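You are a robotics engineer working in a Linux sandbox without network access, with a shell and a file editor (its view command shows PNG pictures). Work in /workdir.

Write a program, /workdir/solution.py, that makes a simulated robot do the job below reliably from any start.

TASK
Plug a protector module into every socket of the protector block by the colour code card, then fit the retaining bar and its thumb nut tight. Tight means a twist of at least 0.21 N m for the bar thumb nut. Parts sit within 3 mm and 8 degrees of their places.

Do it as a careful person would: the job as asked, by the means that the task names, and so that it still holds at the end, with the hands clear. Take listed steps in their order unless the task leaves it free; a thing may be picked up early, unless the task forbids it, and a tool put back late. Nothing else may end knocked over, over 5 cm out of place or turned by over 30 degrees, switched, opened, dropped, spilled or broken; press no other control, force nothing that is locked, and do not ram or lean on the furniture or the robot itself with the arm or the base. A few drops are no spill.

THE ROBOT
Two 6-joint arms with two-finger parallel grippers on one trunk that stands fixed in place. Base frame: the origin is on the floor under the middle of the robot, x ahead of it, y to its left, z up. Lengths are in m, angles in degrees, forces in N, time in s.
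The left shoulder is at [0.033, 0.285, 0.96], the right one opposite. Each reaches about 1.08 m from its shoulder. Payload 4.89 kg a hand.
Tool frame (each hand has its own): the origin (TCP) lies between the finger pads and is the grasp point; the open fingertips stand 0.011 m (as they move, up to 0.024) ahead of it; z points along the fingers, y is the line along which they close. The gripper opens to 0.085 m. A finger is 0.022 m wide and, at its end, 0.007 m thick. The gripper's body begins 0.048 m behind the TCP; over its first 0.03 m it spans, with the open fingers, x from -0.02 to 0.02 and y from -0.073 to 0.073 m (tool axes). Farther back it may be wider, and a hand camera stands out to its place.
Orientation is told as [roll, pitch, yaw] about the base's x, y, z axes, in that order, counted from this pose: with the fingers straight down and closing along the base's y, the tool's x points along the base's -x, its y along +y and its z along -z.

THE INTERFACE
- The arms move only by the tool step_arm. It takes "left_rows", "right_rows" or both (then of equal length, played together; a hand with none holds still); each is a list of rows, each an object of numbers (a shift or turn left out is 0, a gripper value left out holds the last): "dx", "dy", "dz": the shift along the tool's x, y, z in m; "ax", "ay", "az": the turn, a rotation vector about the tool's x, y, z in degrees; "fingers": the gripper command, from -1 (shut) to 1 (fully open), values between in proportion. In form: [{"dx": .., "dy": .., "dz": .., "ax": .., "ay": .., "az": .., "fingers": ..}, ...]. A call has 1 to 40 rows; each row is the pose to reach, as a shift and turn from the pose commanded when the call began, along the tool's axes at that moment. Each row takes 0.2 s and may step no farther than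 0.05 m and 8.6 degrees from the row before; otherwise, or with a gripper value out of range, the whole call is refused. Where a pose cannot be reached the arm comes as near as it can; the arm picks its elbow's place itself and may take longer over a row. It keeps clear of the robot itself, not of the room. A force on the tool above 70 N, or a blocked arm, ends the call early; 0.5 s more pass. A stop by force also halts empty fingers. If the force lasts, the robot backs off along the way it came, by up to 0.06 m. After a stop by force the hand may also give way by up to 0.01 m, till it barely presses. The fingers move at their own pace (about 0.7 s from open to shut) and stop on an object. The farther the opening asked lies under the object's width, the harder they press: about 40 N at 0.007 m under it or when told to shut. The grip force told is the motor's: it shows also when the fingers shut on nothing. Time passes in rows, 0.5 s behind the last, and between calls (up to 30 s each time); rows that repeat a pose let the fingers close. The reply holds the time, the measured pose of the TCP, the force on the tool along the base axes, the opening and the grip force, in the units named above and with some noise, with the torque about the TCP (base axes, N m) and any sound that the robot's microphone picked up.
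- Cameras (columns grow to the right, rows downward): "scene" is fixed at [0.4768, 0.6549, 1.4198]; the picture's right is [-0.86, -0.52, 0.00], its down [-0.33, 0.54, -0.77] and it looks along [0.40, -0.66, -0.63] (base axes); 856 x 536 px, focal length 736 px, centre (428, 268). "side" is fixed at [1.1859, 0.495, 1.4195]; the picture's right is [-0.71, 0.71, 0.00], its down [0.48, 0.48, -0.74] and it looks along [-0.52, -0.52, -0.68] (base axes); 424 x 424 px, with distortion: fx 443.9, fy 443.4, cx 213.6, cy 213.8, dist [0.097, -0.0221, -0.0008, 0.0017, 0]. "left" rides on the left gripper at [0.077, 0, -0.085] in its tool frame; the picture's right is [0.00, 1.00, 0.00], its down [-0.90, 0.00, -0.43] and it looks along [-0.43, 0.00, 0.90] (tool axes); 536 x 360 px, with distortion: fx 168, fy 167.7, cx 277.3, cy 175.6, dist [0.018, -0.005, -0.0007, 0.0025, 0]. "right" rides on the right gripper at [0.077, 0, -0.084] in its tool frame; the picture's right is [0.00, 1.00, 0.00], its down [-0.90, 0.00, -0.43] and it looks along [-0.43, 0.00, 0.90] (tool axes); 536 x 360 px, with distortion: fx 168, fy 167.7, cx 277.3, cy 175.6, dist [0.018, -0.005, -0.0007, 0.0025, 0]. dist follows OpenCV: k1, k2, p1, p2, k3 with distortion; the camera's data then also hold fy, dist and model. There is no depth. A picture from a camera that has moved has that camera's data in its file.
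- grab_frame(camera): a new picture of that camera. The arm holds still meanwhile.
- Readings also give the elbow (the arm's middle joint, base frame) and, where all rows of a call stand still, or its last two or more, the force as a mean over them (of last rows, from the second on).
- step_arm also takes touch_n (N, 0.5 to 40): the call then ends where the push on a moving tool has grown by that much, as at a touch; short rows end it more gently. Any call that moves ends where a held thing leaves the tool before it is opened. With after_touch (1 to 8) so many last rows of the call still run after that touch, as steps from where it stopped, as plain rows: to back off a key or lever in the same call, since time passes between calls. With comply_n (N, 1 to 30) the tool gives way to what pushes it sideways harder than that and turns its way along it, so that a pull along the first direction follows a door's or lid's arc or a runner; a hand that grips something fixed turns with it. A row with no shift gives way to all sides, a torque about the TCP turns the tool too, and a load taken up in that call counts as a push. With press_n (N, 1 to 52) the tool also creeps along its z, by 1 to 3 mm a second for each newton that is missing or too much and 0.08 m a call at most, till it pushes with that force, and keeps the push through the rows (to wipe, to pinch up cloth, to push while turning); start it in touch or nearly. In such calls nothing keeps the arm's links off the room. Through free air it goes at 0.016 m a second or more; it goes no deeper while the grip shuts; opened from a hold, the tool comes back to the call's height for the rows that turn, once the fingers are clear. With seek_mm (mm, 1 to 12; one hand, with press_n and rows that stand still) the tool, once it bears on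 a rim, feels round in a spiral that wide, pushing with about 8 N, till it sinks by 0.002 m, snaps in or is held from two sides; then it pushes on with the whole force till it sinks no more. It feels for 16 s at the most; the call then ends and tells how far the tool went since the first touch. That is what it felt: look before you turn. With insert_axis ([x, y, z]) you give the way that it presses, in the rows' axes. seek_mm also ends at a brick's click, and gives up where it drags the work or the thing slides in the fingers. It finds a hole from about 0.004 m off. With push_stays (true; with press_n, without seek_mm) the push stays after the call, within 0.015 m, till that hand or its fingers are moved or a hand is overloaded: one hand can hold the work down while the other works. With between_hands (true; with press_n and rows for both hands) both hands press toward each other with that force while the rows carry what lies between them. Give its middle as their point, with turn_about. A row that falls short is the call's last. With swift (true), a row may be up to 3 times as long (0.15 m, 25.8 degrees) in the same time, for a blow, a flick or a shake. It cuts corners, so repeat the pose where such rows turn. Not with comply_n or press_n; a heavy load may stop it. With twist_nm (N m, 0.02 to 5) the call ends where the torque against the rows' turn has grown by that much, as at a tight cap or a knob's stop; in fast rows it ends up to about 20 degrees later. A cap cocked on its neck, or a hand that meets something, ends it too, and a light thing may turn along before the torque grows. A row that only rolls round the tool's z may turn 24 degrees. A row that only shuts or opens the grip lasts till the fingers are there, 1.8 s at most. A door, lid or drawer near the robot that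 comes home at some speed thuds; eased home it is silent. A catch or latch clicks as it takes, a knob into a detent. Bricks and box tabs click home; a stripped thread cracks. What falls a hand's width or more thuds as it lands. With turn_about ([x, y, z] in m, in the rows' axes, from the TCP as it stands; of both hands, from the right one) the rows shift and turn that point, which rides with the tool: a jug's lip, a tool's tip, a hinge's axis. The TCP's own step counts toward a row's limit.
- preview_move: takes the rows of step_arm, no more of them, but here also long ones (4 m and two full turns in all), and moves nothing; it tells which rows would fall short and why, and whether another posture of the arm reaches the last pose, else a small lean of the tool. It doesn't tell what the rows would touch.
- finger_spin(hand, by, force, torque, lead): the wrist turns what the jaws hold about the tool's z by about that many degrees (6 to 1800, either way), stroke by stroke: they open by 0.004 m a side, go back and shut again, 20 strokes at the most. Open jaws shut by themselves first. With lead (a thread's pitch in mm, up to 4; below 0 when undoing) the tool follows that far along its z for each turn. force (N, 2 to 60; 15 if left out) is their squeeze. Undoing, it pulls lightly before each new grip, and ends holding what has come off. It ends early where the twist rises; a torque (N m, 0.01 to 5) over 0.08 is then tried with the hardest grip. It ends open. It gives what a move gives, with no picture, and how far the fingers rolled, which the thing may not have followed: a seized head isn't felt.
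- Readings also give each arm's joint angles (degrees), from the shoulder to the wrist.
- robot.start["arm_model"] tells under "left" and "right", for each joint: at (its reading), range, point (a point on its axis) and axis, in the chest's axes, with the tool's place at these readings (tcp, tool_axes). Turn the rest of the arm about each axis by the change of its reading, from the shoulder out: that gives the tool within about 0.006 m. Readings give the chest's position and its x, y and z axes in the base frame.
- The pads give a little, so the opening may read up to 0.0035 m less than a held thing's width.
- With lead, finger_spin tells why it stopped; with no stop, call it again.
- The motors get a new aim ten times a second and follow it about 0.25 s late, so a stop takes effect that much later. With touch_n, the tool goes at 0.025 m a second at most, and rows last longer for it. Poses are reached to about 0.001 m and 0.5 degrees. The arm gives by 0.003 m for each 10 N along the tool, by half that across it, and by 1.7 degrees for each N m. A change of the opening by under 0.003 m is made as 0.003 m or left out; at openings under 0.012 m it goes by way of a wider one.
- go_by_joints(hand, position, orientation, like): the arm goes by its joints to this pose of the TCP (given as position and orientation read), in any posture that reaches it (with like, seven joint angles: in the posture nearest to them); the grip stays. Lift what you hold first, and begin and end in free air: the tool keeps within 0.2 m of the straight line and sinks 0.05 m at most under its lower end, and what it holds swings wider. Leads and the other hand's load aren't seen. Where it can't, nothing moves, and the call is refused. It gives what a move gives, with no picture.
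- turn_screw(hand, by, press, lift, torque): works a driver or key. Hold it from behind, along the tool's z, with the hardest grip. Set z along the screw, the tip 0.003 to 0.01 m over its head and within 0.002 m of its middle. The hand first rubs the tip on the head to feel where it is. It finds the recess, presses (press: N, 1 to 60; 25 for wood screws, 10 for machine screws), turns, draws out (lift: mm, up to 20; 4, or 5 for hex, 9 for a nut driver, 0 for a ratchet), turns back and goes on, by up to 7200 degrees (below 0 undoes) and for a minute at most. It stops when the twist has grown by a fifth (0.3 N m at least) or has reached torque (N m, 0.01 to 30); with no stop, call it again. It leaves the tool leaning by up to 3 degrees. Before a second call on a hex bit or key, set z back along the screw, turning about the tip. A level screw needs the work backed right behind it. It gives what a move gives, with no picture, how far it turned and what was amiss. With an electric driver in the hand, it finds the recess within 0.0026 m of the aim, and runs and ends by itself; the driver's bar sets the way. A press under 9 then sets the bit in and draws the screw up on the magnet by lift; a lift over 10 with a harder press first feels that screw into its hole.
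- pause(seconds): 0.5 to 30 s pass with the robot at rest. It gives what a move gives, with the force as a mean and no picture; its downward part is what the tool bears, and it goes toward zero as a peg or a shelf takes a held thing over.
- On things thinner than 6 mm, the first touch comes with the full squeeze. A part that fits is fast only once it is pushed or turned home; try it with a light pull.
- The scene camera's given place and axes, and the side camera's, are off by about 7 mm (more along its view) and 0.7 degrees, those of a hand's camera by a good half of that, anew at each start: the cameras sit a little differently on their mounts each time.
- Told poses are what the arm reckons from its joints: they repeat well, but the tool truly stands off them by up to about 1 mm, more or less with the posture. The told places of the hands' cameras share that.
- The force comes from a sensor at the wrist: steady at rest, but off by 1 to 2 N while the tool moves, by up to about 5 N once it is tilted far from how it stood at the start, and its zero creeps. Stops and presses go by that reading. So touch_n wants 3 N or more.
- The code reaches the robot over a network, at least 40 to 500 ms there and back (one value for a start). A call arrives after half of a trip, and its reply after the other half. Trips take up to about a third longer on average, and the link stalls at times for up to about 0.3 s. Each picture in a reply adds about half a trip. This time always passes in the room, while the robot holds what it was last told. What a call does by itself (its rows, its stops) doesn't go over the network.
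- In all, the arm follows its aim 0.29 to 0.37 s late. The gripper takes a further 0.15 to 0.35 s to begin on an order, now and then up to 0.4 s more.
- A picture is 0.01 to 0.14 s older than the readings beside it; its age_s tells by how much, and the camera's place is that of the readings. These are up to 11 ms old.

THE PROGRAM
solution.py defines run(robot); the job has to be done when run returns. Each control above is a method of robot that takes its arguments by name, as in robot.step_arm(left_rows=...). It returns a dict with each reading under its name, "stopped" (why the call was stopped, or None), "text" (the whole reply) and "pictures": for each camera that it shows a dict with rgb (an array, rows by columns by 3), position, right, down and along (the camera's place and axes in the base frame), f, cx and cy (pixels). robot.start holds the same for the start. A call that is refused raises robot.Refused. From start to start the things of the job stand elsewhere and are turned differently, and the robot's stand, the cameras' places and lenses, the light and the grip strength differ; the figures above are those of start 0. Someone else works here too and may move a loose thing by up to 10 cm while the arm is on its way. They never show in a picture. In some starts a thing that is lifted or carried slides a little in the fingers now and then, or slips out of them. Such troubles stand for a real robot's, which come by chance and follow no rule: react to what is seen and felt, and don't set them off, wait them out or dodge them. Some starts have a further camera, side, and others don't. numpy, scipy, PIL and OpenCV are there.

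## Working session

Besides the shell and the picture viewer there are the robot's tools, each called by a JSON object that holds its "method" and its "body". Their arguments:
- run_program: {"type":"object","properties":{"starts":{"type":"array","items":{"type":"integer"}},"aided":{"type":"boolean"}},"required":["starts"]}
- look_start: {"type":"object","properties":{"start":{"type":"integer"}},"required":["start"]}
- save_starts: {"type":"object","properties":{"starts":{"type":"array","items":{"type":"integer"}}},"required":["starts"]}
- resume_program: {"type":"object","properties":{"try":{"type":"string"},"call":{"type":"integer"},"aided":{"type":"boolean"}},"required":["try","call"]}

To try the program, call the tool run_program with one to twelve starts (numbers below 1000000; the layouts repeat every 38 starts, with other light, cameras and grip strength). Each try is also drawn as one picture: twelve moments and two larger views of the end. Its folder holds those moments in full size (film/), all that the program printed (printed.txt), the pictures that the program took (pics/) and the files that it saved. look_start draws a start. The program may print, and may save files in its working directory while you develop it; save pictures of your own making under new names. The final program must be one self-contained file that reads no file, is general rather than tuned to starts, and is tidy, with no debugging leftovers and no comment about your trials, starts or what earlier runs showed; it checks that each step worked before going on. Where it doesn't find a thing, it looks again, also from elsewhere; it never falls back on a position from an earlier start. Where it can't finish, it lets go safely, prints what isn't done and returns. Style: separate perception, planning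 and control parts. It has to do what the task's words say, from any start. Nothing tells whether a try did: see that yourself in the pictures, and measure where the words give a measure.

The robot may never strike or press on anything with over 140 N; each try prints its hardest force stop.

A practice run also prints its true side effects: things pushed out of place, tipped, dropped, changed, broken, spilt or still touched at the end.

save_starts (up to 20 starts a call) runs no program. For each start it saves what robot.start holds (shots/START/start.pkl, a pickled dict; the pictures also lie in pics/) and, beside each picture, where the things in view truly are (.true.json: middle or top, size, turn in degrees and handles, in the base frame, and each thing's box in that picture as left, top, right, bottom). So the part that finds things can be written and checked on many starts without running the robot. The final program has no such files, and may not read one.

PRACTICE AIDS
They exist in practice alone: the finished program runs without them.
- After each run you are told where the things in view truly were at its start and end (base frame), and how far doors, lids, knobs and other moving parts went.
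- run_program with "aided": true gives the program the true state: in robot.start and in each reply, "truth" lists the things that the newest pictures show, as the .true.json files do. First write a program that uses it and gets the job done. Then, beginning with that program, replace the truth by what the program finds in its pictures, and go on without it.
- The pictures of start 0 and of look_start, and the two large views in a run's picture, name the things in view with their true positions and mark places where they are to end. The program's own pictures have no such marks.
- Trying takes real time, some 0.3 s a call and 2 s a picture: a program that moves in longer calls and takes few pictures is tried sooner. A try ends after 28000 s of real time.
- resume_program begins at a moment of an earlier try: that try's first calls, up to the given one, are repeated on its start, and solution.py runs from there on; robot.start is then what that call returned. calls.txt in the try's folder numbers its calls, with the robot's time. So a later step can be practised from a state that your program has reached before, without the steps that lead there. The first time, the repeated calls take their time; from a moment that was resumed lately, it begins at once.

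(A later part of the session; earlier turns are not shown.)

{"method": "run_program", "body": {"starts": [57,59,60,44,49,55,62,67,53,73,65,71], "aided": true}}

```text
start 57: the program ran to its end; ended at 1100 s after 368 calls; force stops 0; side effects: none; picture: runs/013_start57/film.png
truly, at the start (base frame, m): protector block middle [0.883, 0.255, 0.77], turned -90.0 degrees; retaining bar middle [1.005, -0.001, 0.753], turned -86.0 degrees; protector module middle [0.846, 0.078, 0.768], turned -97.0 degrees; protector module middle [0.872, -0.052, 0.768], turned -97.0 degrees; protector module middle [0.841, 0.037, 0.768], turned -97.0 degrees; protector module middle [0.883, 0.031, 0.768], turned -97.0 degrees; protector module middle [0.973, -0.019, 0.748], turned 0.0 degrees; protector module middle [0.836, -0.005, 0.768], turned -97.0 degrees; protector module middle [0.878, -0.01, 0.768], turned -97.0 degrees; protector module middle [0.847, -0.097, 0.748], turned 88.0 degrees; protector module middle [0.952, -0.061, 0.748], turned -14.0 degrees; protector module middle [0.93, 0.068, 0.768], turned -97.0 degrees; protector module middle [0.888, 0.073, 0.768], turned -97.0 degrees; protector module middle [0.925, 0.026, 0.768], turned -97.0 degrees; bar thumb nut middle [0.934, -0.133, 0.752], turned 48.0 degrees; module holder middle [0.88, 0.011, 0.75], turned -97.0 degrees
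truly, at the end (base frame, m): protector block middle [0.883, 0.255, 0.77], turned -90.0 degrees; retaining bar middle [0.883, 0.255, 0.788], turned -90.0 degrees; protector module middle [0.864, 0.306, 0.779], turned -90.0 degrees; protector module middle [0.864, 0.238, 0.779], turned -91.0 degrees; protector module middle [0.864, 0.204, 0.779], turned -90.0 degrees; protector module middle [0.864, 0.34, 0.779], turned -90.0 degrees; protector module middle [0.864, 0.272, 0.779], turned 90.0 degrees; protector module middle [0.902, 0.34, 0.779], turned -90.0 degrees; protector module middle [0.902, 0.238, 0.779], turned -90.0 degrees; protector module middle [0.902, 0.17, 0.779], turned 90.0 degrees; protector module middle [0.902, 0.204, 0.779], turned 90.0 degrees; protector module middle [0.864, 0.17, 0.779], turned -91.0 degrees; protector module middle [0.902, 0.272, 0.779], turned 90.0 degrees; protector module middle [0.902, 0.306, 0.779], turned -90.0 degrees; bar thumb nut middle [0.883, 0.255, 0.804], turned 62.0 degrees

start 59: the program ran to its end; ended at 944 s after 365 calls; force stops 0; side effects: none; picture: runs/013_start59/film.png
truly, at the start (base frame, m): protector block middle [0.869, 0.322, 0.77], turned 90.0 degrees; retaining bar middle [1.006, -0.033, 0.753], turned -94.0 degrees; protector module middle [0.858, 0.144, 0.748], turned 136.0 degrees; protector module middle [0.883, -0.063, 0.768], turned -90.0 degrees; protector module middle [0.841, 0.021, 0.768], turned -90.0 degrees; protector module middle [0.883, 0.021, 0.768], turned -90.0 degrees; protector module middle [0.968, -0.043, 0.748], turned 167.0 degrees; protector module middle [0.807, -0.007, 0.748], turned 0.0 degrees; protector module middle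 [0.883, -0.021, 0.768], turned -90.0 degrees; protector module middle [0.841, -0.063, 0.768], turned -90.0 degrees; protector module middle [0.925, -0.063, 0.768], turned -90.0 degrees; protector module middle [0.925, 0.063, 0.768], turned -90.0 degrees; protector module middle [0.883, 0.063, 0.768], turned -90.0 degrees; protector module middle [0.925, 0.021, 0.768], turned -90.0 degrees; bar thumb nut middle [0.887, -0.128, 0.752], turned 76.0 degrees; colour code card middle [0.999, 0.302, 0.79], turned -86.0 degrees
truly, at the end (base frame, m): protector block middle [0.869, 0.322, 0.77], turned 90.0 degrees; retaining bar middle [0.87, 0.322, 0.788], turned -90.0 degrees; protector module middle [0.889, 0.372, 0.779], turned 90.0 degrees; protector module middle [0.889, 0.407, 0.779], turned -91.0 degrees; protector module middle [0.851, 0.407, 0.779], turned -90.0 degrees; protector module middle [0.85, 0.339, 0.779], turned 90.0 degrees; protector module middle [0.888, 0.305, 0.779], turned -91.0 degrees; protector module middle [0.888, 0.271, 0.779], turned 89.0 degrees; protector module middle [0.888, 0.237, 0.779], turned -90.0 degrees; protector module middle [0.85, 0.237, 0.779], turned -90.0 degrees; protector module middle [0.851, 0.373, 0.779], turned -91.0 degrees; protector module middle [0.85, 0.271, 0.779], turned -91.0 degrees; protector module middle [0.85, 0.305, 0.779], turned -91.0 degrees; protector module middle [0.888, 0.339, 0.779], turned 89.0 degrees; bar thumb nut middle [0.869, 0.322, 0.804], turned 114.0 degrees

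start 60: the program ran to its end; ended at 1022 s after 348 calls; force stops 0; side effects: none; picture: runs/013_start60/film.png
truly, at the start (base frame, m): protector block middle [0.733, 0.055, 0.77], turned -90.0 degrees; retaining bar middle [0.863, -0.206, 0.753], turned -96.0 degrees; protector module middle [0.633, -0.077, 0.748], turned -52.0 degrees; protector module middle [0.733, -0.263, 0.768], turned -90.0 degrees; protector module middle [0.691, -0.179, 0.768], turned -90.0 degrees; protector module middle [0.733, -0.179, 0.768], turned -90.0 degrees; protector module middle [0.775, -0.221, 0.768], turned -90.0 degrees; protector module middle [0.653, -0.209, 0.748], turned 170.0 degrees; protector module middle [0.733, -0.221, 0.768], turned -90.0 degrees; protector module middle [0.64, -0.285, 0.748], turned -142.0 degrees; protector module middle [0.775, -0.263, 0.768], turned -90.0 degrees; protector module middle [0.794, -0.1, 0.748], turned -87.0 degrees; protector module middle [0.71, -0.095, 0.748], turned 120.0 degrees; protector module middle [0.775, -0.179, 0.768], turned -90.0 degrees; bar thumb nut middle [0.732, -0.322, 0.752], turned 116.0 degrees; colour code card middle [0.846, 0.079, 0.79], turned -90.0 degrees
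truly, at the end (base frame, m): protector block middle [0.733, 0.055, 0.77], turned -90.0 degrees; retaining bar middle [0.733, 0.055, 0.788], turned -90.0 degrees; protector module middle [0.714, 0.106, 0.779], turned -90.0 degrees; protector module middle [0.714, -0.03, 0.779], turned -90.0 degrees; protector module middle [0.714, 0.004, 0.779], turned -90.0 degrees; protector module middle [0.752, 0.038, 0.779], turned 90.0 degrees; protector module middle [0.714, 0.072, 0.779], turned 90.0 degrees; protector module middle [0.752, -0.03, 0.779], turned 90.0 degrees; protector module middle [0.714, 0.14, 0.779], turned -90.0 degrees; protector module middle [0.752, 0.14, 0.779], turned -90.0 degrees; protector module middle [0.752, 0.004, 0.779], turned -90.0 degrees; protector module middle [0.714, 0.038, 0.779], turned -90.0 degrees; protector module middle [0.752, 0.072, 0.779], turned 90.0 degrees; protector module middle [0.752, 0.106, 0.778], turned -90.0 degrees; bar thumb nut middle [0.733, 0.055, 0.804], turned 112.0 degrees; module holder middle [0.732, -0.2, 0.75], turned -90.0 degrees

start 44: the program ran to its end; ended at 680 s after 299 calls; force stops 0; side effects: none; picture: runs/013_start44/film.png
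truly, at the start (base frame, m): protector block middle [0.864, 0.21, 0.77], turned -84.0 degrees; retaining bar middle [1.012, -0.053, 0.753], turned -86.0 degrees; protector module middle [0.841, 0.013, 0.768], turned -90.0 degrees; protector module middle [0.883, -0.113, 0.768], turned -90.0 degrees; protector module middle [0.784, -0.006, 0.748], turned -136.0 degrees; protector module middle [0.883, -0.029, 0.768], turned -90.0 degrees; protector module middle [0.925, -0.071, 0.768], turned -90.0 degrees; protector module middle [0.794, -0.097, 0.748], turned 164.0 degrees; protector module middle [0.883, -0.071, 0.768], turned -90.0 degrees; protector module middle [0.841, -0.113, 0.768], turned -90.0 degrees; protector module middle [0.925, -0.113, 0.768], turned -90.0 degrees; protector module middle [0.944, 0.05, 0.748], turned 88.0 degrees; protector module middle [0.883, 0.013, 0.768], turned -90.0 degrees; protector module middle [0.959, -0.036, 0.748], turned 7.0 degrees; bar thumb nut middle [0.924, -0.189, 0.752], turned -139.0 degrees
truly, at the end (base frame, m): protector block middle [0.864, 0.21, 0.77], turned -84.0 degrees; retaining bar middle [1.012, -0.053, 0.753], turned -86.0 degrees; protector module middle [0.84, 0.259, 0.779], turned -85.0 degrees; protector module middle [0.854, 0.124, 0.779], turned -85.0 degrees; protector module middle [0.85, 0.157, 0.779], turned 95.0 degrees; protector module middle [0.837, 0.292, 0.779], turned -85.0 degrees; protector module middle [0.844, 0.225, 0.779], turned 96.0 degrees; protector module middle [0.891, 0.127, 0.779], turned 95.0 degrees; protector module middle [0.885, 0.195, 0.779], turned -85.0 degrees; protector module middle [0.882, 0.229, 0.779], turned 96.0 degrees; protector module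 middle [0.888, 0.161, 0.779], turned -84.0 degrees; protector module middle [0.944, 0.05, 0.748], turned 88.0 degrees; protector module middle [0.875, 0.296, 0.779], turned -84.0 degrees; protector module middle [0.878, 0.262, 0.779], turned 95.0 degrees; bar thumb nut middle [0.924, -0.189, 0.752], turned -139.0 degrees

start 49: the program ran to its end; ended at 1173 s after 433 calls; force stops 0; side effects: none; picture: runs/013_start49/film.png
truly, at the start (base frame, m): protector block middle [0.868, 0.179, 0.77], turned -91.0 degrees; retaining bar middle [1.008, -0.176, 0.753], turned -86.0 degrees; protector module middle [0.788, 0.006, 0.748], turned 57.0 degrees; protector module middle [0.891, -0.199, 0.768], turned -89.0 degrees; protector module middle [0.848, -0.116, 0.768], turned -89.0 degrees; protector module middle [0.89, -0.115, 0.768], turned -89.0 degrees; protector module middle [0.932, -0.157, 0.768], turned -89.0 degrees; protector module middle [0.848, -0.158, 0.768], turned -89.0 degrees; protector module middle [0.89, -0.157, 0.768], turned -89.0 degrees; protector module middle [0.792, -0.204, 0.748], turned 53.0 degrees; protector module middle [0.933, -0.199, 0.768], turned -89.0 degrees; protector module middle [0.932, -0.073, 0.768], turned -89.0 degrees; protector module middle [0.892, -0.011, 0.748], turned 11.0 degrees; protector module middle [0.932, -0.115, 0.768], turned -89.0 degrees; bar thumb nut middle [0.92, -0.289, 0.752], turned -77.0 degrees
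truly, at the end (base frame, m): protector block middle [0.868, 0.179, 0.77], turned -91.0 degrees; retaining bar middle [0.869, 0.179, 0.788], turned -91.0 degrees; protector module middle [0.885, 0.093, 0.779], turned 89.0 degrees; protector module middle [0.847, 0.094, 0.779], turned -91.0 degrees; protector module middle [0.85, 0.23, 0.778], turned -92.0 degrees; protector module middle [0.851, 0.264, 0.779], turned -91.0 degrees; protector module middle [0.849, 0.196, 0.779], turned 89.0 degrees; protector module middle [0.848, 0.128, 0.779], turned 88.0 degrees; protector module middle [0.887, 0.161, 0.779], turned -91.0 degrees; protector module middle [0.889, 0.263, 0.779], turned -91.0 degrees; protector module middle [0.886, 0.128, 0.779], turned -91.0 degrees; protector module middle [0.888, 0.229, 0.779], turned -92.0 degrees; protector module middle [0.887, 0.195, 0.779], turned -91.0 degrees; protector module middle [0.849, 0.162, 0.779], turned -91.0 degrees; bar thumb nut middle [0.868, 0.179, 0.804], turned -26.0 degrees

start 55: the program ran to its end; ended at 1109 s after 366 calls; force stops 0; side effects: none; picture: runs/013_start55/film.png
truly, at the start (base frame, m): protector block middle [0.883, 0.105, 0.77], turned -90.0 degrees; retaining bar middle [1.007, -0.162, 0.753], turned -91.0 degrees; protector module middle [0.789, -0.022, 0.748], turned 153.0 degrees; protector module middle [0.883, -0.213, 0.768], turned -90.0 degrees; protector module middle [0.841, -0.129, 0.768], turned -90.0 degrees; protector module middle [0.883, -0.129, 0.768], turned -90.0 degrees; protector module middle [0.925, -0.171, 0.768], turned -90.0 degrees; protector module middle [0.801, -0.162, 0.748], turned -26.0 degrees; protector module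 middle [0.883, -0.171, 0.768], turned -90.0 degrees; protector module middle [0.841, -0.213, 0.768], turned -90.0 degrees; protector module middle [0.925, -0.213, 0.768], turned -90.0 degrees; protector module middle [0.94, -0.045, 0.748], turned -121.0 degrees; protector module middle [0.883, -0.087, 0.768], turned -90.0 degrees; protector module middle [0.925, -0.129, 0.768], turned -90.0 degrees; bar thumb nut middle [0.875, -0.291, 0.752], turned -70.0 degrees
truly, at the end (base frame, m): protector block middle [0.883, 0.105, 0.77], turned -90.0 degrees; retaining bar middle [0.883, 0.105, 0.788], turned -90.0 degrees; protector module middle [0.902, 0.19, 0.779], turned -90.0 degrees; protector module middle [0.864, 0.02, 0.779], turned -90.0 degrees; protector module middle [0.864, 0.156, 0.779], turned -90.0 degrees; protector module middle [0.864, 0.19, 0.779], turned -90.0 degrees; protector module middle [0.902, 0.054, 0.779], turned -90.0 degrees; protector module middle [0.902, 0.122, 0.779], turned 90.0 degrees; protector module middle [0.902, 0.088, 0.779], turned -90.0 degrees; protector module middle [0.864, 0.054, 0.779], turned -90.0 degrees; protector module middle [0.864, 0.122, 0.779], turned -90.0 degrees; protector module middle [0.902, 0.156, 0.779], turned -90.0 degrees; protector module middle [0.902, 0.02, 0.779], turned -90.0 degrees; protector module middle [0.864, 0.088, 0.779], turned -90.0 degrees; bar thumb nut middle [0.883, 0.105, 0.804], turned -27.0 degrees

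start 62: the program ran to its end; ended at 712 s after 295 calls; force stops 0; side effects: none; picture: runs/013_start62/film.png
truly, at the start (base frame, m): protector block middle [0.883, 0.105, 0.77], turned -90.0 degrees; retaining bar middle [1.015, -0.173, 0.753], turned -89.0 degrees; protector module middle [0.805, -0.08, 0.754], turned 94.0 degrees; protector module middle [0.89, -0.199, 0.768], turned -88.0 degrees; protector module middle [0.845, -0.117, 0.768], turned -88.0 degrees; protector module middle [0.887, -0.115, 0.768], turned -88.0 degrees; protector module middle [0.93, -0.155, 0.768], turned -88.0 degrees; protector module middle [0.796, -0.189, 0.748], turned -4.0 degrees; protector module middle [0.888, -0.157, 0.768], turned -88.0 degrees; protector module middle [0.832, -0.241, 0.748], turned 62.0 degrees; protector module middle [0.932, -0.197, 0.768], turned -88.0 degrees; protector module middle [0.927, -0.071, 0.768], turned -88.0 degrees; protector module middle [0.885, -0.073, 0.768], turned -88.0 degrees; protector module middle [0.929, -0.113, 0.768], turned -88.0 degrees; bar thumb nut middle [0.861, -0.305, 0.752], turned 46.0 degrees; module holder middle [0.887, -0.136, 0.75], turned -88.0 degrees
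truly, at the end (base frame, m): protector block middle [0.883, 0.105, 0.77], turned -90.0 degrees; retaining bar middle [1.015, -0.173, 0.753], turned -89.0 degrees; protector module middle [0.804, -0.08, 0.754], turned 93.0 degrees; protector module middle [0.864, 0.02, 0.779], turned -90.0 degrees; protector module middle [0.864, 0.054, 0.779], turned -90.0 degrees; protector module middle [0.864, 0.19, 0.779], turned -90.0 degrees; protector module middle [0.902, 0.054, 0.779], turned -90.0 degrees; protector module middle [0.902, 0.19, 0.779], turned -90.0 degrees; protector module middle [0.902, 0.088, 0.779], turned -90.0 degrees; protector module middle [0.902, 0.02, 0.779], turned -90.0 degrees; protector module middle [0.864, 0.122, 0.779], turned -90.0 degrees; protector module middle [0.902, 0.156, 0.779], turned -90.0 degrees; protector module middle [0.864, 0.155, 0.779], turned -90.0 degrees; protector module middle [0.864, 0.088, 0.779], turned -90.0 degrees; bar thumb nut middle [0.861, -0.305, 0.752], turned 46.0 degrees

start 67: the program ran to its end; ended at 970 s after 333 calls; force stops 0; side effects: none; picture: runs/013_start67/film.png
truly, at the start (base frame, m): protector block middle [0.733, 0.255, 0.77], turned -90.0 degrees; retaining bar middle [0.854, -0.028, 0.753], turned -88.0 degrees; protector module middle [0.665, 0.101, 0.748], turned 134.0 degrees; protector module middle [0.733, -0.063, 0.768], turned -90.0 degrees; protector module middle [0.648, 0.005, 0.748], turned 21.0 degrees; protector module middle [0.733, 0.021, 0.768], turned -90.0 degrees; protector module middle [0.814, -0.04, 0.748], turned 16.0 degrees; protector module middle [0.691, -0.021, 0.768], turned -90.0 degrees; protector module middle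 [0.733, -0.021, 0.768], turned -90.0 degrees; protector module middle [0.633, -0.072, 0.748], turned -100.0 degrees; protector module middle [0.775, -0.063, 0.768], turned -90.0 degrees; protector module middle [0.775, 0.063, 0.768], turned -90.0 degrees; protector module middle [0.735, 0.103, 0.748], turned 96.0 degrees; protector module middle [0.775, 0.021, 0.768], turned -90.0 degrees; bar thumb nut middle [0.751, -0.121, 0.752], turned -104.0 degrees; colour code card middle [0.856, 0.265, 0.79], turned -90.0 degrees
truly, at the end (base frame, m): protector block middle [0.733, 0.255, 0.77], turned -90.0 degrees; retaining bar middle [0.733, 0.255, 0.788], turned -90.0 degrees; protector module middle [0.752, 0.17, 0.779], turned 90.0 degrees; protector module middle [0.714, 0.17, 0.779], turned -90.0 degrees; protector module middle [0.752, 0.34, 0.779], turned 90.0 degrees; protector module middle [0.714, 0.34, 0.779], turned -90.0 degrees; protector module middle [0.714, 0.272, 0.779], turned 90.0 degrees; protector module middle [0.714, 0.306, 0.779], turned -90.0 degrees; protector module middle [0.752, 0.238, 0.778], turned -90.0 degrees; protector module middle [0.714, 0.204, 0.778], turned 90.0 degrees; protector module middle [0.752, 0.204, 0.779], turned -90.0 degrees; protector module middle [0.752, 0.306, 0.779], turned -90.0 degrees; protector module middle [0.752, 0.272, 0.779], turned 90.0 degrees; protector module middle [0.714, 0.238, 0.779], turned 90.0 degrees; bar thumb nut middle [0.733, 0.255, 0.804], turned -150.0 degrees

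start 53: the program ran to its end; ended at 977 s after 316 calls; force stops 0; side effects: none; picture: runs/013_start53/film.png
truly, at the start (base frame, m): protector block middle [0.833, 0.105, 0.77], turned -90.0 degrees; retaining bar middle [0.963, -0.166, 0.753], turned -95.0 degrees; protector module middle [0.791, -0.087, 0.768], turned -90.0 degrees; protector module middle [0.815, -0.25, 0.748], turned -90.0 degrees; protector module middle [0.745, -0.154, 0.748], turned -178.0 degrees; protector module middle [0.833, -0.129, 0.768], turned -90.0 degrees; protector module middle [0.875, -0.171, 0.768], turned -90.0 degrees; protector module middle [0.791, -0.171, 0.768], turned -90.0 degrees; protector module middle [0.833, -0.171, 0.768], turned -90.0 degrees; protector module middle [0.791, -0.213, 0.768], turned -90.0 degrees; protector module middle [0.875, -0.213, 0.768], turned -90.0 degrees; protector module middle [0.875, -0.087, 0.768], turned -90.0 degrees; protector module middle [0.825, -0.044, 0.748], turned 98.0 degrees; protector module middle [0.875, -0.129, 0.768], turned -90.0 degrees; bar thumb nut middle [0.786, -0.303, 0.752], turned 2.0 degrees; module holder middle [0.833, -0.15, 0.75], turned -90.0 degrees
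truly, at the end (base frame, m): protector block middle [0.833, 0.105, 0.77], turned -90.0 degrees; retaining bar middle [0.833, 0.105, 0.788], turned -90.0 degrees; protector module middle [0.814, 0.156, 0.779], turned -90.0 degrees; protector module middle [0.814, 0.02, 0.779], turned 90.0 degrees; protector module middle [0.852, 0.19, 0.778], turned -90.0 degrees; protector module middle [0.814, 0.19, 0.779], turned -90.0 degrees; protector module middle [0.814, 0.122, 0.779], turned -90.0 degrees; protector module middle [0.852, 0.02, 0.779], turned 90.0 degrees; protector module middle [0.852, 0.088, 0.779], turned -90.0 degrees; protector module middle [0.814, 0.054, 0.779], turned -90.0 degrees; protector module middle [0.852, 0.054, 0.779], turned -90.0 degrees; protector module middle [0.814, 0.088, 0.779], turned -90.0 degrees; protector module middle [0.852, 0.122, 0.779], turned 90.0 degrees; protector module middle [0.852, 0.157, 0.779], turned -90.0 degrees; bar thumb nut middle [0.833, 0.105, 0.804], turned 14.0 degrees

start 73: the program ran to its end; ended at 1317 s after 428 calls; force stops 0; side effects: none; picture: runs/013_start73/film.png
truly, at the start (base frame, m): protector block middle [0.883, 0.205, 0.77], turned -90.0 degrees; retaining bar middle [0.984, -0.093, 0.753], turned -88.0 degrees; protector module middle [0.817, 0.054, 0.748], turned -110.0 degrees; protector module middle [0.878, -0.148, 0.748], turned -93.0 degrees; protector module middle [0.808, -0.029, 0.748], turned -2.0 degrees; protector module middle [0.883, -0.029, 0.768], turned -90.0 degrees; protector module middle [0.925, -0.071, 0.768], turned -90.0 degrees; protector module middle [0.792, -0.099, 0.748], turned 167.0 degrees; protector module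 middle [0.883, -0.071, 0.768], turned -90.0 degrees; protector module middle [0.841, -0.113, 0.768], turned -90.0 degrees; protector module middle [0.925, -0.113, 0.768], turned -90.0 degrees; protector module middle [0.925, 0.013, 0.768], turned -90.0 degrees; protector module middle [0.883, 0.013, 0.768], turned -90.0 degrees; protector module middle [0.925, -0.029, 0.768], turned -90.0 degrees; bar thumb nut middle [0.863, -0.194, 0.752], turned -78.0 degrees; module holder middle [0.883, -0.05, 0.75], turned -90.0 degrees
truly, at the end (base frame, m): protector block middle [0.883, 0.205, 0.77], turned -90.0 degrees; retaining bar middle [0.883, 0.206, 0.788], turned -90.0 degrees; protector module middle [0.902, 0.12, 0.779], turned 90.0 degrees; protector module middle [0.864, 0.188, 0.779], turned -90.0 degrees; protector module middle [0.902, 0.222, 0.779], turned 90.0 degrees; protector module middle [0.864, 0.29, 0.779], turned -90.0 degrees; protector module middle [0.864, 0.222, 0.779], turned 90.0 degrees; protector module middle [0.902, 0.29, 0.779], turned -90.0 degrees; protector module middle [0.902, 0.188, 0.779], turned -90.0 degrees; protector module middle [0.864, 0.256, 0.779], turned -90.0 degrees; protector module middle [0.902, 0.154, 0.779], turned -90.0 degrees; protector module middle [0.902, 0.256, 0.779], turned -90.0 degrees; protector module middle [0.864, 0.154, 0.779], turned -90.0 degrees; protector module middle [0.864, 0.12, 0.779], turned -90.0 degrees; bar thumb nut middle [0.883, 0.205, 0.804], turned -46.0 degrees

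start 65: the program ran to its end; ended at 952 s after 333 calls; force stops 1, the hardest at 70 N; side effects: none; picture: runs/013_start65/film.png
truly, at the start (base frame, m): protector block middle [0.883, 0.105, 0.77], turned -90.0 degrees; retaining bar middle [1.019, -0.172, 0.753], turned -90.0 degrees; protector module middle [0.803, -0.065, 0.748], turned -26.0 degrees; protector module middle [0.896, -0.231, 0.768], turned -91.0 degrees; protector module middle [0.855, -0.147, 0.768], turned -91.0 degrees; protector module middle [0.897, -0.147, 0.768], turned -91.0 degrees; protector module middle [0.939, -0.19, 0.768], turned -91.0 degrees; protector module middle [0.855, -0.189, 0.768], turned -91.0 degrees; protector module middle [0.897, -0.189, 0.768], turned -91.0 degrees; protector module middle [0.854, -0.231, 0.768], turned -91.0 degrees; protector module middle [0.938, -0.232, 0.768], turned -91.0 degrees; protector module middle [0.973, -0.043, 0.748], turned -174.0 degrees; protector module middle [0.933, -0.055, 0.75], turned -172.0 degrees; protector module middle [0.939, -0.148, 0.768], turned -91.0 degrees; bar thumb nut middle [0.898, -0.294, 0.752], turned -55.0 degrees
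truly, at the end (base frame, m): protector block middle [0.883, 0.105, 0.77], turned -90.0 degrees; retaining bar middle [0.883, 0.106, 0.788], turned -90.0 degrees; protector module middle [0.864, 0.156, 0.779], turned -90.0 degrees; protector module middle [0.864, 0.02, 0.779], turned -90.0 degrees; protector module middle [0.902, 0.19, 0.778], turned -90.0 degrees; protector module middle [0.864, 0.19, 0.779], turned -90.0 degrees; protector module middle [0.902, 0.054, 0.778], turned -90.0 degrees; protector module middle [0.902, 0.02, 0.779], turned -90.0 degrees; protector module middle [0.902, 0.088, 0.779], turned -90.0 degrees; protector module middle [0.864, 0.054, 0.779], turned -90.0 degrees; protector module middle [0.864, 0.122, 0.779], turned -90.0 degrees; protector module middle [0.902, 0.156, 0.779], turned -90.0 degrees; protector module middle [0.902, 0.122, 0.779], turned -90.0 degrees; protector module middle [0.864, 0.088, 0.779], turned -90.0 degrees; bar thumb nut middle [0.883, 0.105, 0.804], turned -17.0 degrees

start 71: the program ran to its end; ended at 1275 s after 471 calls; force stops 0; side effects: none; picture: runs/013_start71/film.png
truly, at the start (base frame, m): protector block middle [0.883, 0.105, 0.77], turned -90.0 degrees; retaining bar middle [1.011, -0.169, 0.753], turned -92.0 degrees; protector module middle [0.841, -0.087, 0.768], turned -90.0 degrees; protector module middle [0.883, -0.213, 0.768], turned -90.0 degrees; protector module middle [0.81, -0.124, 0.748], turned -2.0 degrees; protector module middle [0.883, -0.129, 0.768], turned -90.0 degrees; protector module middle [0.959, -0.175, 0.764], turned -123.0 degrees; protector module middle [0.806, -0.193, 0.748], turned 8.0 degrees; protector module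 middle [0.883, -0.171, 0.768], turned -90.0 degrees; protector module middle [0.8, -0.247, 0.748], turned 53.0 degrees; protector module middle [0.963, -0.235, 0.748], turned -12.0 degrees; protector module middle [0.957, -0.056, 0.748], turned -163.0 degrees; protector module middle [0.883, -0.087, 0.768], turned -90.0 degrees; protector module middle [0.925, -0.129, 0.768], turned -90.0 degrees; bar thumb nut middle [0.888, -0.288, 0.752], turned 143.0 degrees
truly, at the end (base frame, m): protector block middle [0.883, 0.105, 0.77], turned -90.0 degrees; retaining bar middle [0.883, 0.105, 0.788], turned -90.0 degrees; protector module middle [0.864, 0.156, 0.779], turned -90.0 degrees; protector module middle [0.864, 0.02, 0.779], turned -90.0 degrees; protector module middle [0.902, 0.122, 0.779], turned 90.0 degrees; protector module middle [0.864, 0.19, 0.778], turned -90.0 degrees; protector module middle [0.902, 0.054, 0.779], turned -90.0 degrees; protector module middle [0.902, 0.02, 0.778], turned -90.0 degrees; protector module middle [0.902, 0.088, 0.779], turned -90.0 degrees; protector module middle [0.902, 0.19, 0.779], turned -90.0 degrees; protector module middle [0.864, 0.122, 0.779], turned 90.0 degrees; protector module middle [0.902, 0.156, 0.779], turned -90.0 degrees; protector module middle [0.864, 0.054, 0.779], turned -90.0 degrees; protector module middle [0.864, 0.088, 0.779], turned -90.0 degrees; bar thumb nut middle [0.883, 0.105, 0.804], turned -173.0 degrees
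```

```bash
cd /workdir && ls && ls runs | tail -30 && wc -l src/*.py && cat runs/013_start44/out.txt | head -100
```

```text
dev
pics
runs
shots
solution.py
src
start0
v
011_start27
011_start3
011_start30
011_start36
011_start5
011_start6
012_start0
012_start12
012_start14
012_start19
012_start23
012_start26
012_start3
012_start30
012_start4
012_start6
012_start7
012_start9
013_start44
013_start49
013_start53
013_start55
013_start57
013_start59
013_start60
013_start62
013_start65
013_start67
013_start71
013_start73
   189 src/10_geometry.py
    82 src/15_parts.py
   198 src/20_picture.py
   169 src/21_outline.py
   141 src/22_block.py
    59 src/23_calibration.py
    85 src/24_volume.py
   366 src/25_things.py
    65 src/40_kinematics.py
    97 src/42_planner.py
   275 src/44_grasps.py
    81 src/46_shove.py
    95 src/60_control.py
   217 src/62_mover.py
   204 src/64_hands.py
   143 src/70_job.py
  2466 total
   #9 t22 labels VDVASVAVSDVD
   #26 t60 surveyed bench 0.7405 
      protector block err(-0.4 0.0 0.5 -0.4° tilt 0) 
      colour code card  
      module holder err(-0.3 0.4 0.5 -0.1° tilt 0) 
      retaining bar err(-0.1 -0.0 0.5 0.0° tilt 0) 
      thumb nut err(-0.5 0.9 1.0 -41.0° tilt 0) 
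      black module err(-0.6 1.2 0.5 -0.7° tilt 90) 
      blue module err(0.1 0.5 0.5 1.7° tilt 90) 
      black module err(-0.3 1.0 0.5 0.8° tilt 90) 
      blue module err(-0.4 0.8 0.5 1.4° tilt 90) absent []
 #26 t60 route black module [0.84 0.01 0.75] L:handle>S8
   #29 t78 confirm module holder 0.90/331 moved [-0.1  0.4  0.   0.   0.  -0.2] err(0.1 0.5 0.5 -0.2° tilt 0)
   #29 t78 confirm black module 0.90/42 moved [0.2 0.1 0.  0.  0.  0.3] err(0.4 0.6 1.0 0.1° tilt 0)
   #32 t84 closed in black module -0.1
   #33 t86 took black module -0.3 err(0.4 0.6 -0.0 0.1° tilt 0)
 #34 t88 route black module [0.84 0.01 0.8 ]>S8
   #36 t90 confirm protector block 0.78/177 moved [-0.3  0.4  0.   0.   0.  -0.3] err(-0.0 0.4 0.5 -0.7° tilt 0)
   #36 t90 held black module 0.95/21 moved [ 0.8 -0.   0.3 -0.  -1.1  0.1] err(0.4 0.8 0.9 -0.0° tilt 1)
   #38 t98 sunk black module 0.4 snap (0, 0) err(1.0 1.0 0.4 0.4° tilt 1)
 #40 t101 route black module [0.88 0.01 0.75] L:handle+20>S1
   #42 t107 confirm module holder 0.87/590 moved [0.1 0.9 0.  0.  0.  0.1] err(1.0 0.4 0.5 -0.2° tilt 0)
   #42 t107 confirm black module 0.82/36 moved [ 1.7 -0.1  0.   0.   0.  -0.6] err(1.0 -1.1 1.0 -0.7° tilt 0)
   #46 t116 closed in black module -1.4
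   #47 t117 took black module 0.3 err(1.0 -1.1 -0.0 -0.7° tilt 1)
 #48 t119 route black module [0.88 0.01 0.8 ]>S1
   #50 t122 confirm protector block 0.83/382 moved [-0.3  1.4  0.   0.   0.   0.2] err(1.3 0.8 0.5 -0.5° tilt 0)
   #50 t122 held black module 0.00/0 moved [-0.  0.  0. -0. -0.  0.] err(1.1 -0.1 1.1 0.2° tilt 1)
   #53 t131 sunk black module -0.1 snap (0, 0) err(0.5 -0.4 -0.1 -0.4° tilt 1)
 #55 t135 route red module [ 0.88 -0.03  0.75] L:handle+20>S7
   #57 t138 confirm module holder 0.86/496 moved [-0.  -0.1  0.   0.   0.   0.2] err(0.9 0.4 0.5 0.0° tilt 0)
   #57 t138 confirm red module 0.80/40 moved [-0.1  0.5  0.   0.   0.   0.1] err(1.3 0.9 1.0 0.1° tilt 0)
   #61 t146 closed in red module -0.7
   #62 t152 took red module -0.3 err(0.3 0.9 -0.0 0.1° tilt 0)
 #63 t154 route red module [ 0.89 -0.03  0.8 ]>S7
   #65 t157 confirm protector block 0.88/394 moved [ 0.2 -0.6  0.   0.   0.  -0.1] err(0.8 0.5 0.5 -0.6° tilt 0)
   #65 t157 held red module 0.00/0 moved [ 0.  0.  0.  0.  0. -0.] err(0.6 1.0 0.5 0.4° tilt 0)
   #68 t166 sunk red module -0.1 snap (0, 0) err(1.0 1.1 -0.1 0.4° tilt 1)
 #70 t169 route black module [ 0.84 -0.11  0.75] L:handle+20>S11
   #72 t173 confirm module holder 0.87/297 moved [-0.1 -0.1  0.   0.   0.   0.1] err(0.8 0.5 0.5 0.1° tilt 0)
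   #72 t173 confirm black module 0.91/36 moved [ 0.1 -0.   0.   0.   0.  -1. ] err(0.9 0.4 1.0 -0.8° tilt 0)
   #76 t181 closed in black module -1.1
   #77 t182 took black module 8.1 err(0.9 0.4 -0.0 -0.8° tilt 0)
Trying again: the left hand missed the black module.
   #98 t225 studied black module 0.90/190 moved [ -0.3   0.1   0.6  -2.1  -0.3 180. ] err(1.0 -0.0 1.5 -0.9° tilt 0) 5
 #98 t225 route red module [ 0.88 -0.07  0.75] L:handle+30>S4
   #100 t231 confirm module holder 0.83/405 moved [-0.2  0.1  0.   0.   0.  -0. ] err(0.9 0.7 0.5 0.1° tilt 0)
   #100 t231 confirm red module 0.84/28 moved [ 0.2 -0.5  0.   0.   0.  -0.1] err(0.3 0.3 1.0 0.1° tilt 0)
   #104 t239 closed in red module -0.8
   #105 t241 took red module 0.3 err(0.3 0.3 1.0 0.1° tilt 0)
 #106 t243 route red module [ 0.88 -0.07  0.8 ]>S4
   #108 t246 confirm protector block 0.73/212 moved [-0.2  0.3  0.   0.   0.   0.2] err(1.1 0.8 0.5 -0.4° tilt 0)
   #108 t246 held red module 0.00/0 moved [ 0.  0.  0. -0. -0. -0.] err(0.2 1.3 0.9 0.5° tilt 0)
   #111 t255 sunk red module 0.2 snap (0, 0) err(0.5 0.5 0.1 0.4° tilt 1)
 #113 t258 route black module [ 0.79 -0.01  0.75] R:edges L:handle>S11
   #116 t267 confirm black module 0.71/77 moved [-0.2  0.  -0.2  0.   0.8 -0. ] err(-0.1 0.8 0.5 -0.0° tilt 90)
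   #118 t272 closed in black module 0.1
   #119 t274 took black module -0.1 err(-0.1 -0.2 0.5 -0.0° tilt 90)
 #120 t276 route black module [ 0.79 -0.02  0.79] L:handle>S11
   #126 t290 closed in black module -1.1
   #127 t291 took black module 0.3 err(-0.1 -0.2 0.4 0.8° tilt 45)
 #129 t295 route black module [0.87 0.08 0.86]>S11
   #132 t303 confirm protector block 0.82/399 moved [ 0.2 -0.7  0.   0.   0.  -0.1] err(0.4 0.6 0.5 -0.5° tilt 0)
   #132 t303 held black module 0.93/19 moved [ 1.6 -0.   1.  -0.1 -0.8  0.1] err(0.5 1.0 0.9 -0.1° tilt 0)
   #134 t311 sunk black module 0.8 snap (0, 0) err(1.0 1.0 1.7 0.4° tilt 0)
 #136 t314 route blue module [ 0.88 -0.11  0.75] R:handle+30>S12
   #139 t322 confirm module holder 0.82/495 moved [ 0.6 -1.4  0.   0.   0.   0.1] err(-0.5 0.1 0.5 0.2° tilt 0)
   #139 t322 confirm blue module 0.84/28 moved [-0.5  0.1  0.   0.   0.   0.3] err(-0.2 0.3 1.0 0.5° tilt 0)
   #143 t330 closed in blue module -1.3
   #144 t332 took blue module -0.3 err(-0.2 -0.7 -0.0 0.5° tilt 0)
 #145 t334 route blue module [ 0.88 -0.11  0.8 ]>S12
   #147 t336 confirm protector block 0.85/509 moved [ 0.4 -1.2  0.   0.   0.   0.1] err(-0.8 0.0 0.5 -0.4° tilt 0)
   #147 t336 held blue module 0.00/0 moved [ 0.  0.  0.  0. -0.  0.] err(-0.4 -0.2 0.5 0.1° tilt 1)
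   #150 t346 sunk blue module -0.2 snap (0, 0) err(0.0 0.4 -0.2 0.6° tilt 2)
 #152 t349 route black module [ 0.84 -0.11  0.76] L:handle+20>S3
   #155 t359 confirm module holder 0.87/269 moved [-0.4  1.8  0.   0.   0.  -0. ] err(1.2 0.5 0.5 0.2° tilt 0)
   #155 t359 confirm black module 0.77/40 moved [ 0.1  0.8  0.   0.   0.  -0.6] err(0.7 0.1 1.5 -1.4° tilt 0)
   #159 t367 closed in black module -1.6
   #160 t369 took black module 0.3 err(0.7 0.1 0.5 -0.4° tilt 0)
 #161 t371 route black module [ 0.84 -0.11  0.8 ]>S3
   #163 t377 confirm protector block 0.77/316 moved [-0.7  1.6  0.   0.   0.   0.2] err(0.7 0.9 0.5 -0.3° tilt 0)
   #163 t377 held black module 0.00/0 moved [ 0. -0.  0. -0. -0.  0.] err(0.7 0.7 1.1 -0.4° tilt 1)
   #166 t386 sunk black module -0.1 snap (0, 0) err(1.1 0.6 -0.1 0.1° tilt 0)
 #168 t389 route black module [ 0.79 -0.11  0.75] R:edges L:handle>S6
   #171 t397 confirm black module 0.71/71 moved [-0.2  0.  -1.2  0.   0.7 -0. ] err(-0.9 0.1 0.5 -1.5° tilt 90)
   #174 t404 closed in black module -0.3
   #175 t406 took black module -0.1 err(-0.9 0.1 0.5 1.5° tilt 90)
 #176 t408 route black module [ 0.79 -0.11  0.79] L:handle>S6
   #182 t421 closed in black module -0.3
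   #183 t423 took black module -0.3 err(-0.4 -0.2 -0.3 1.1° tilt 45)
 #185 t426 route black module [0.87 0.08 0.86]>S6
   #188 t435 confirm protector block 0.76/431 moved [ 0.1  0.1  0.   0.   0.  -0.3] err(0.9 0.8 0.5 -0.6° tilt 0)
   #188 t435 held black module 0.88/19 moved [ 1.1 -0.   0.9 -0.1  0.1  0.1] err(0.5 1.3 2.1 0.2° tilt 1)
   #190 t442 sunk black module 1.0 snap (0, 0) err(0.1 1.2 1.0 0.1° tilt 0)
 #192 t445 route green module [ 0.93 -0.11  0.75] R:handle+20>P L:handle>S5
   #195 t454 confirm module holder 0.79/447 moved [-0.2 -1.8  0.   0.   0.  -0. ] err(-0.6 0.7 0.5 0.2° tilt 0)
   #195 t454 confirm green module 0.71/36 moved [ 0.5  0.1  0.   0.   0.  -0.9] err(-0.2 0.2 1.0 -0.7° tilt 0)
   #199 t462 closed in green module -0.9
   #200 t463 took green module 0.3 err(-0.2 0.2 -0.0 -0.7° tilt 0)
 #201 t465 route green module [ 0.93 -0.11  0.8 ]>P L:handle>S5
```

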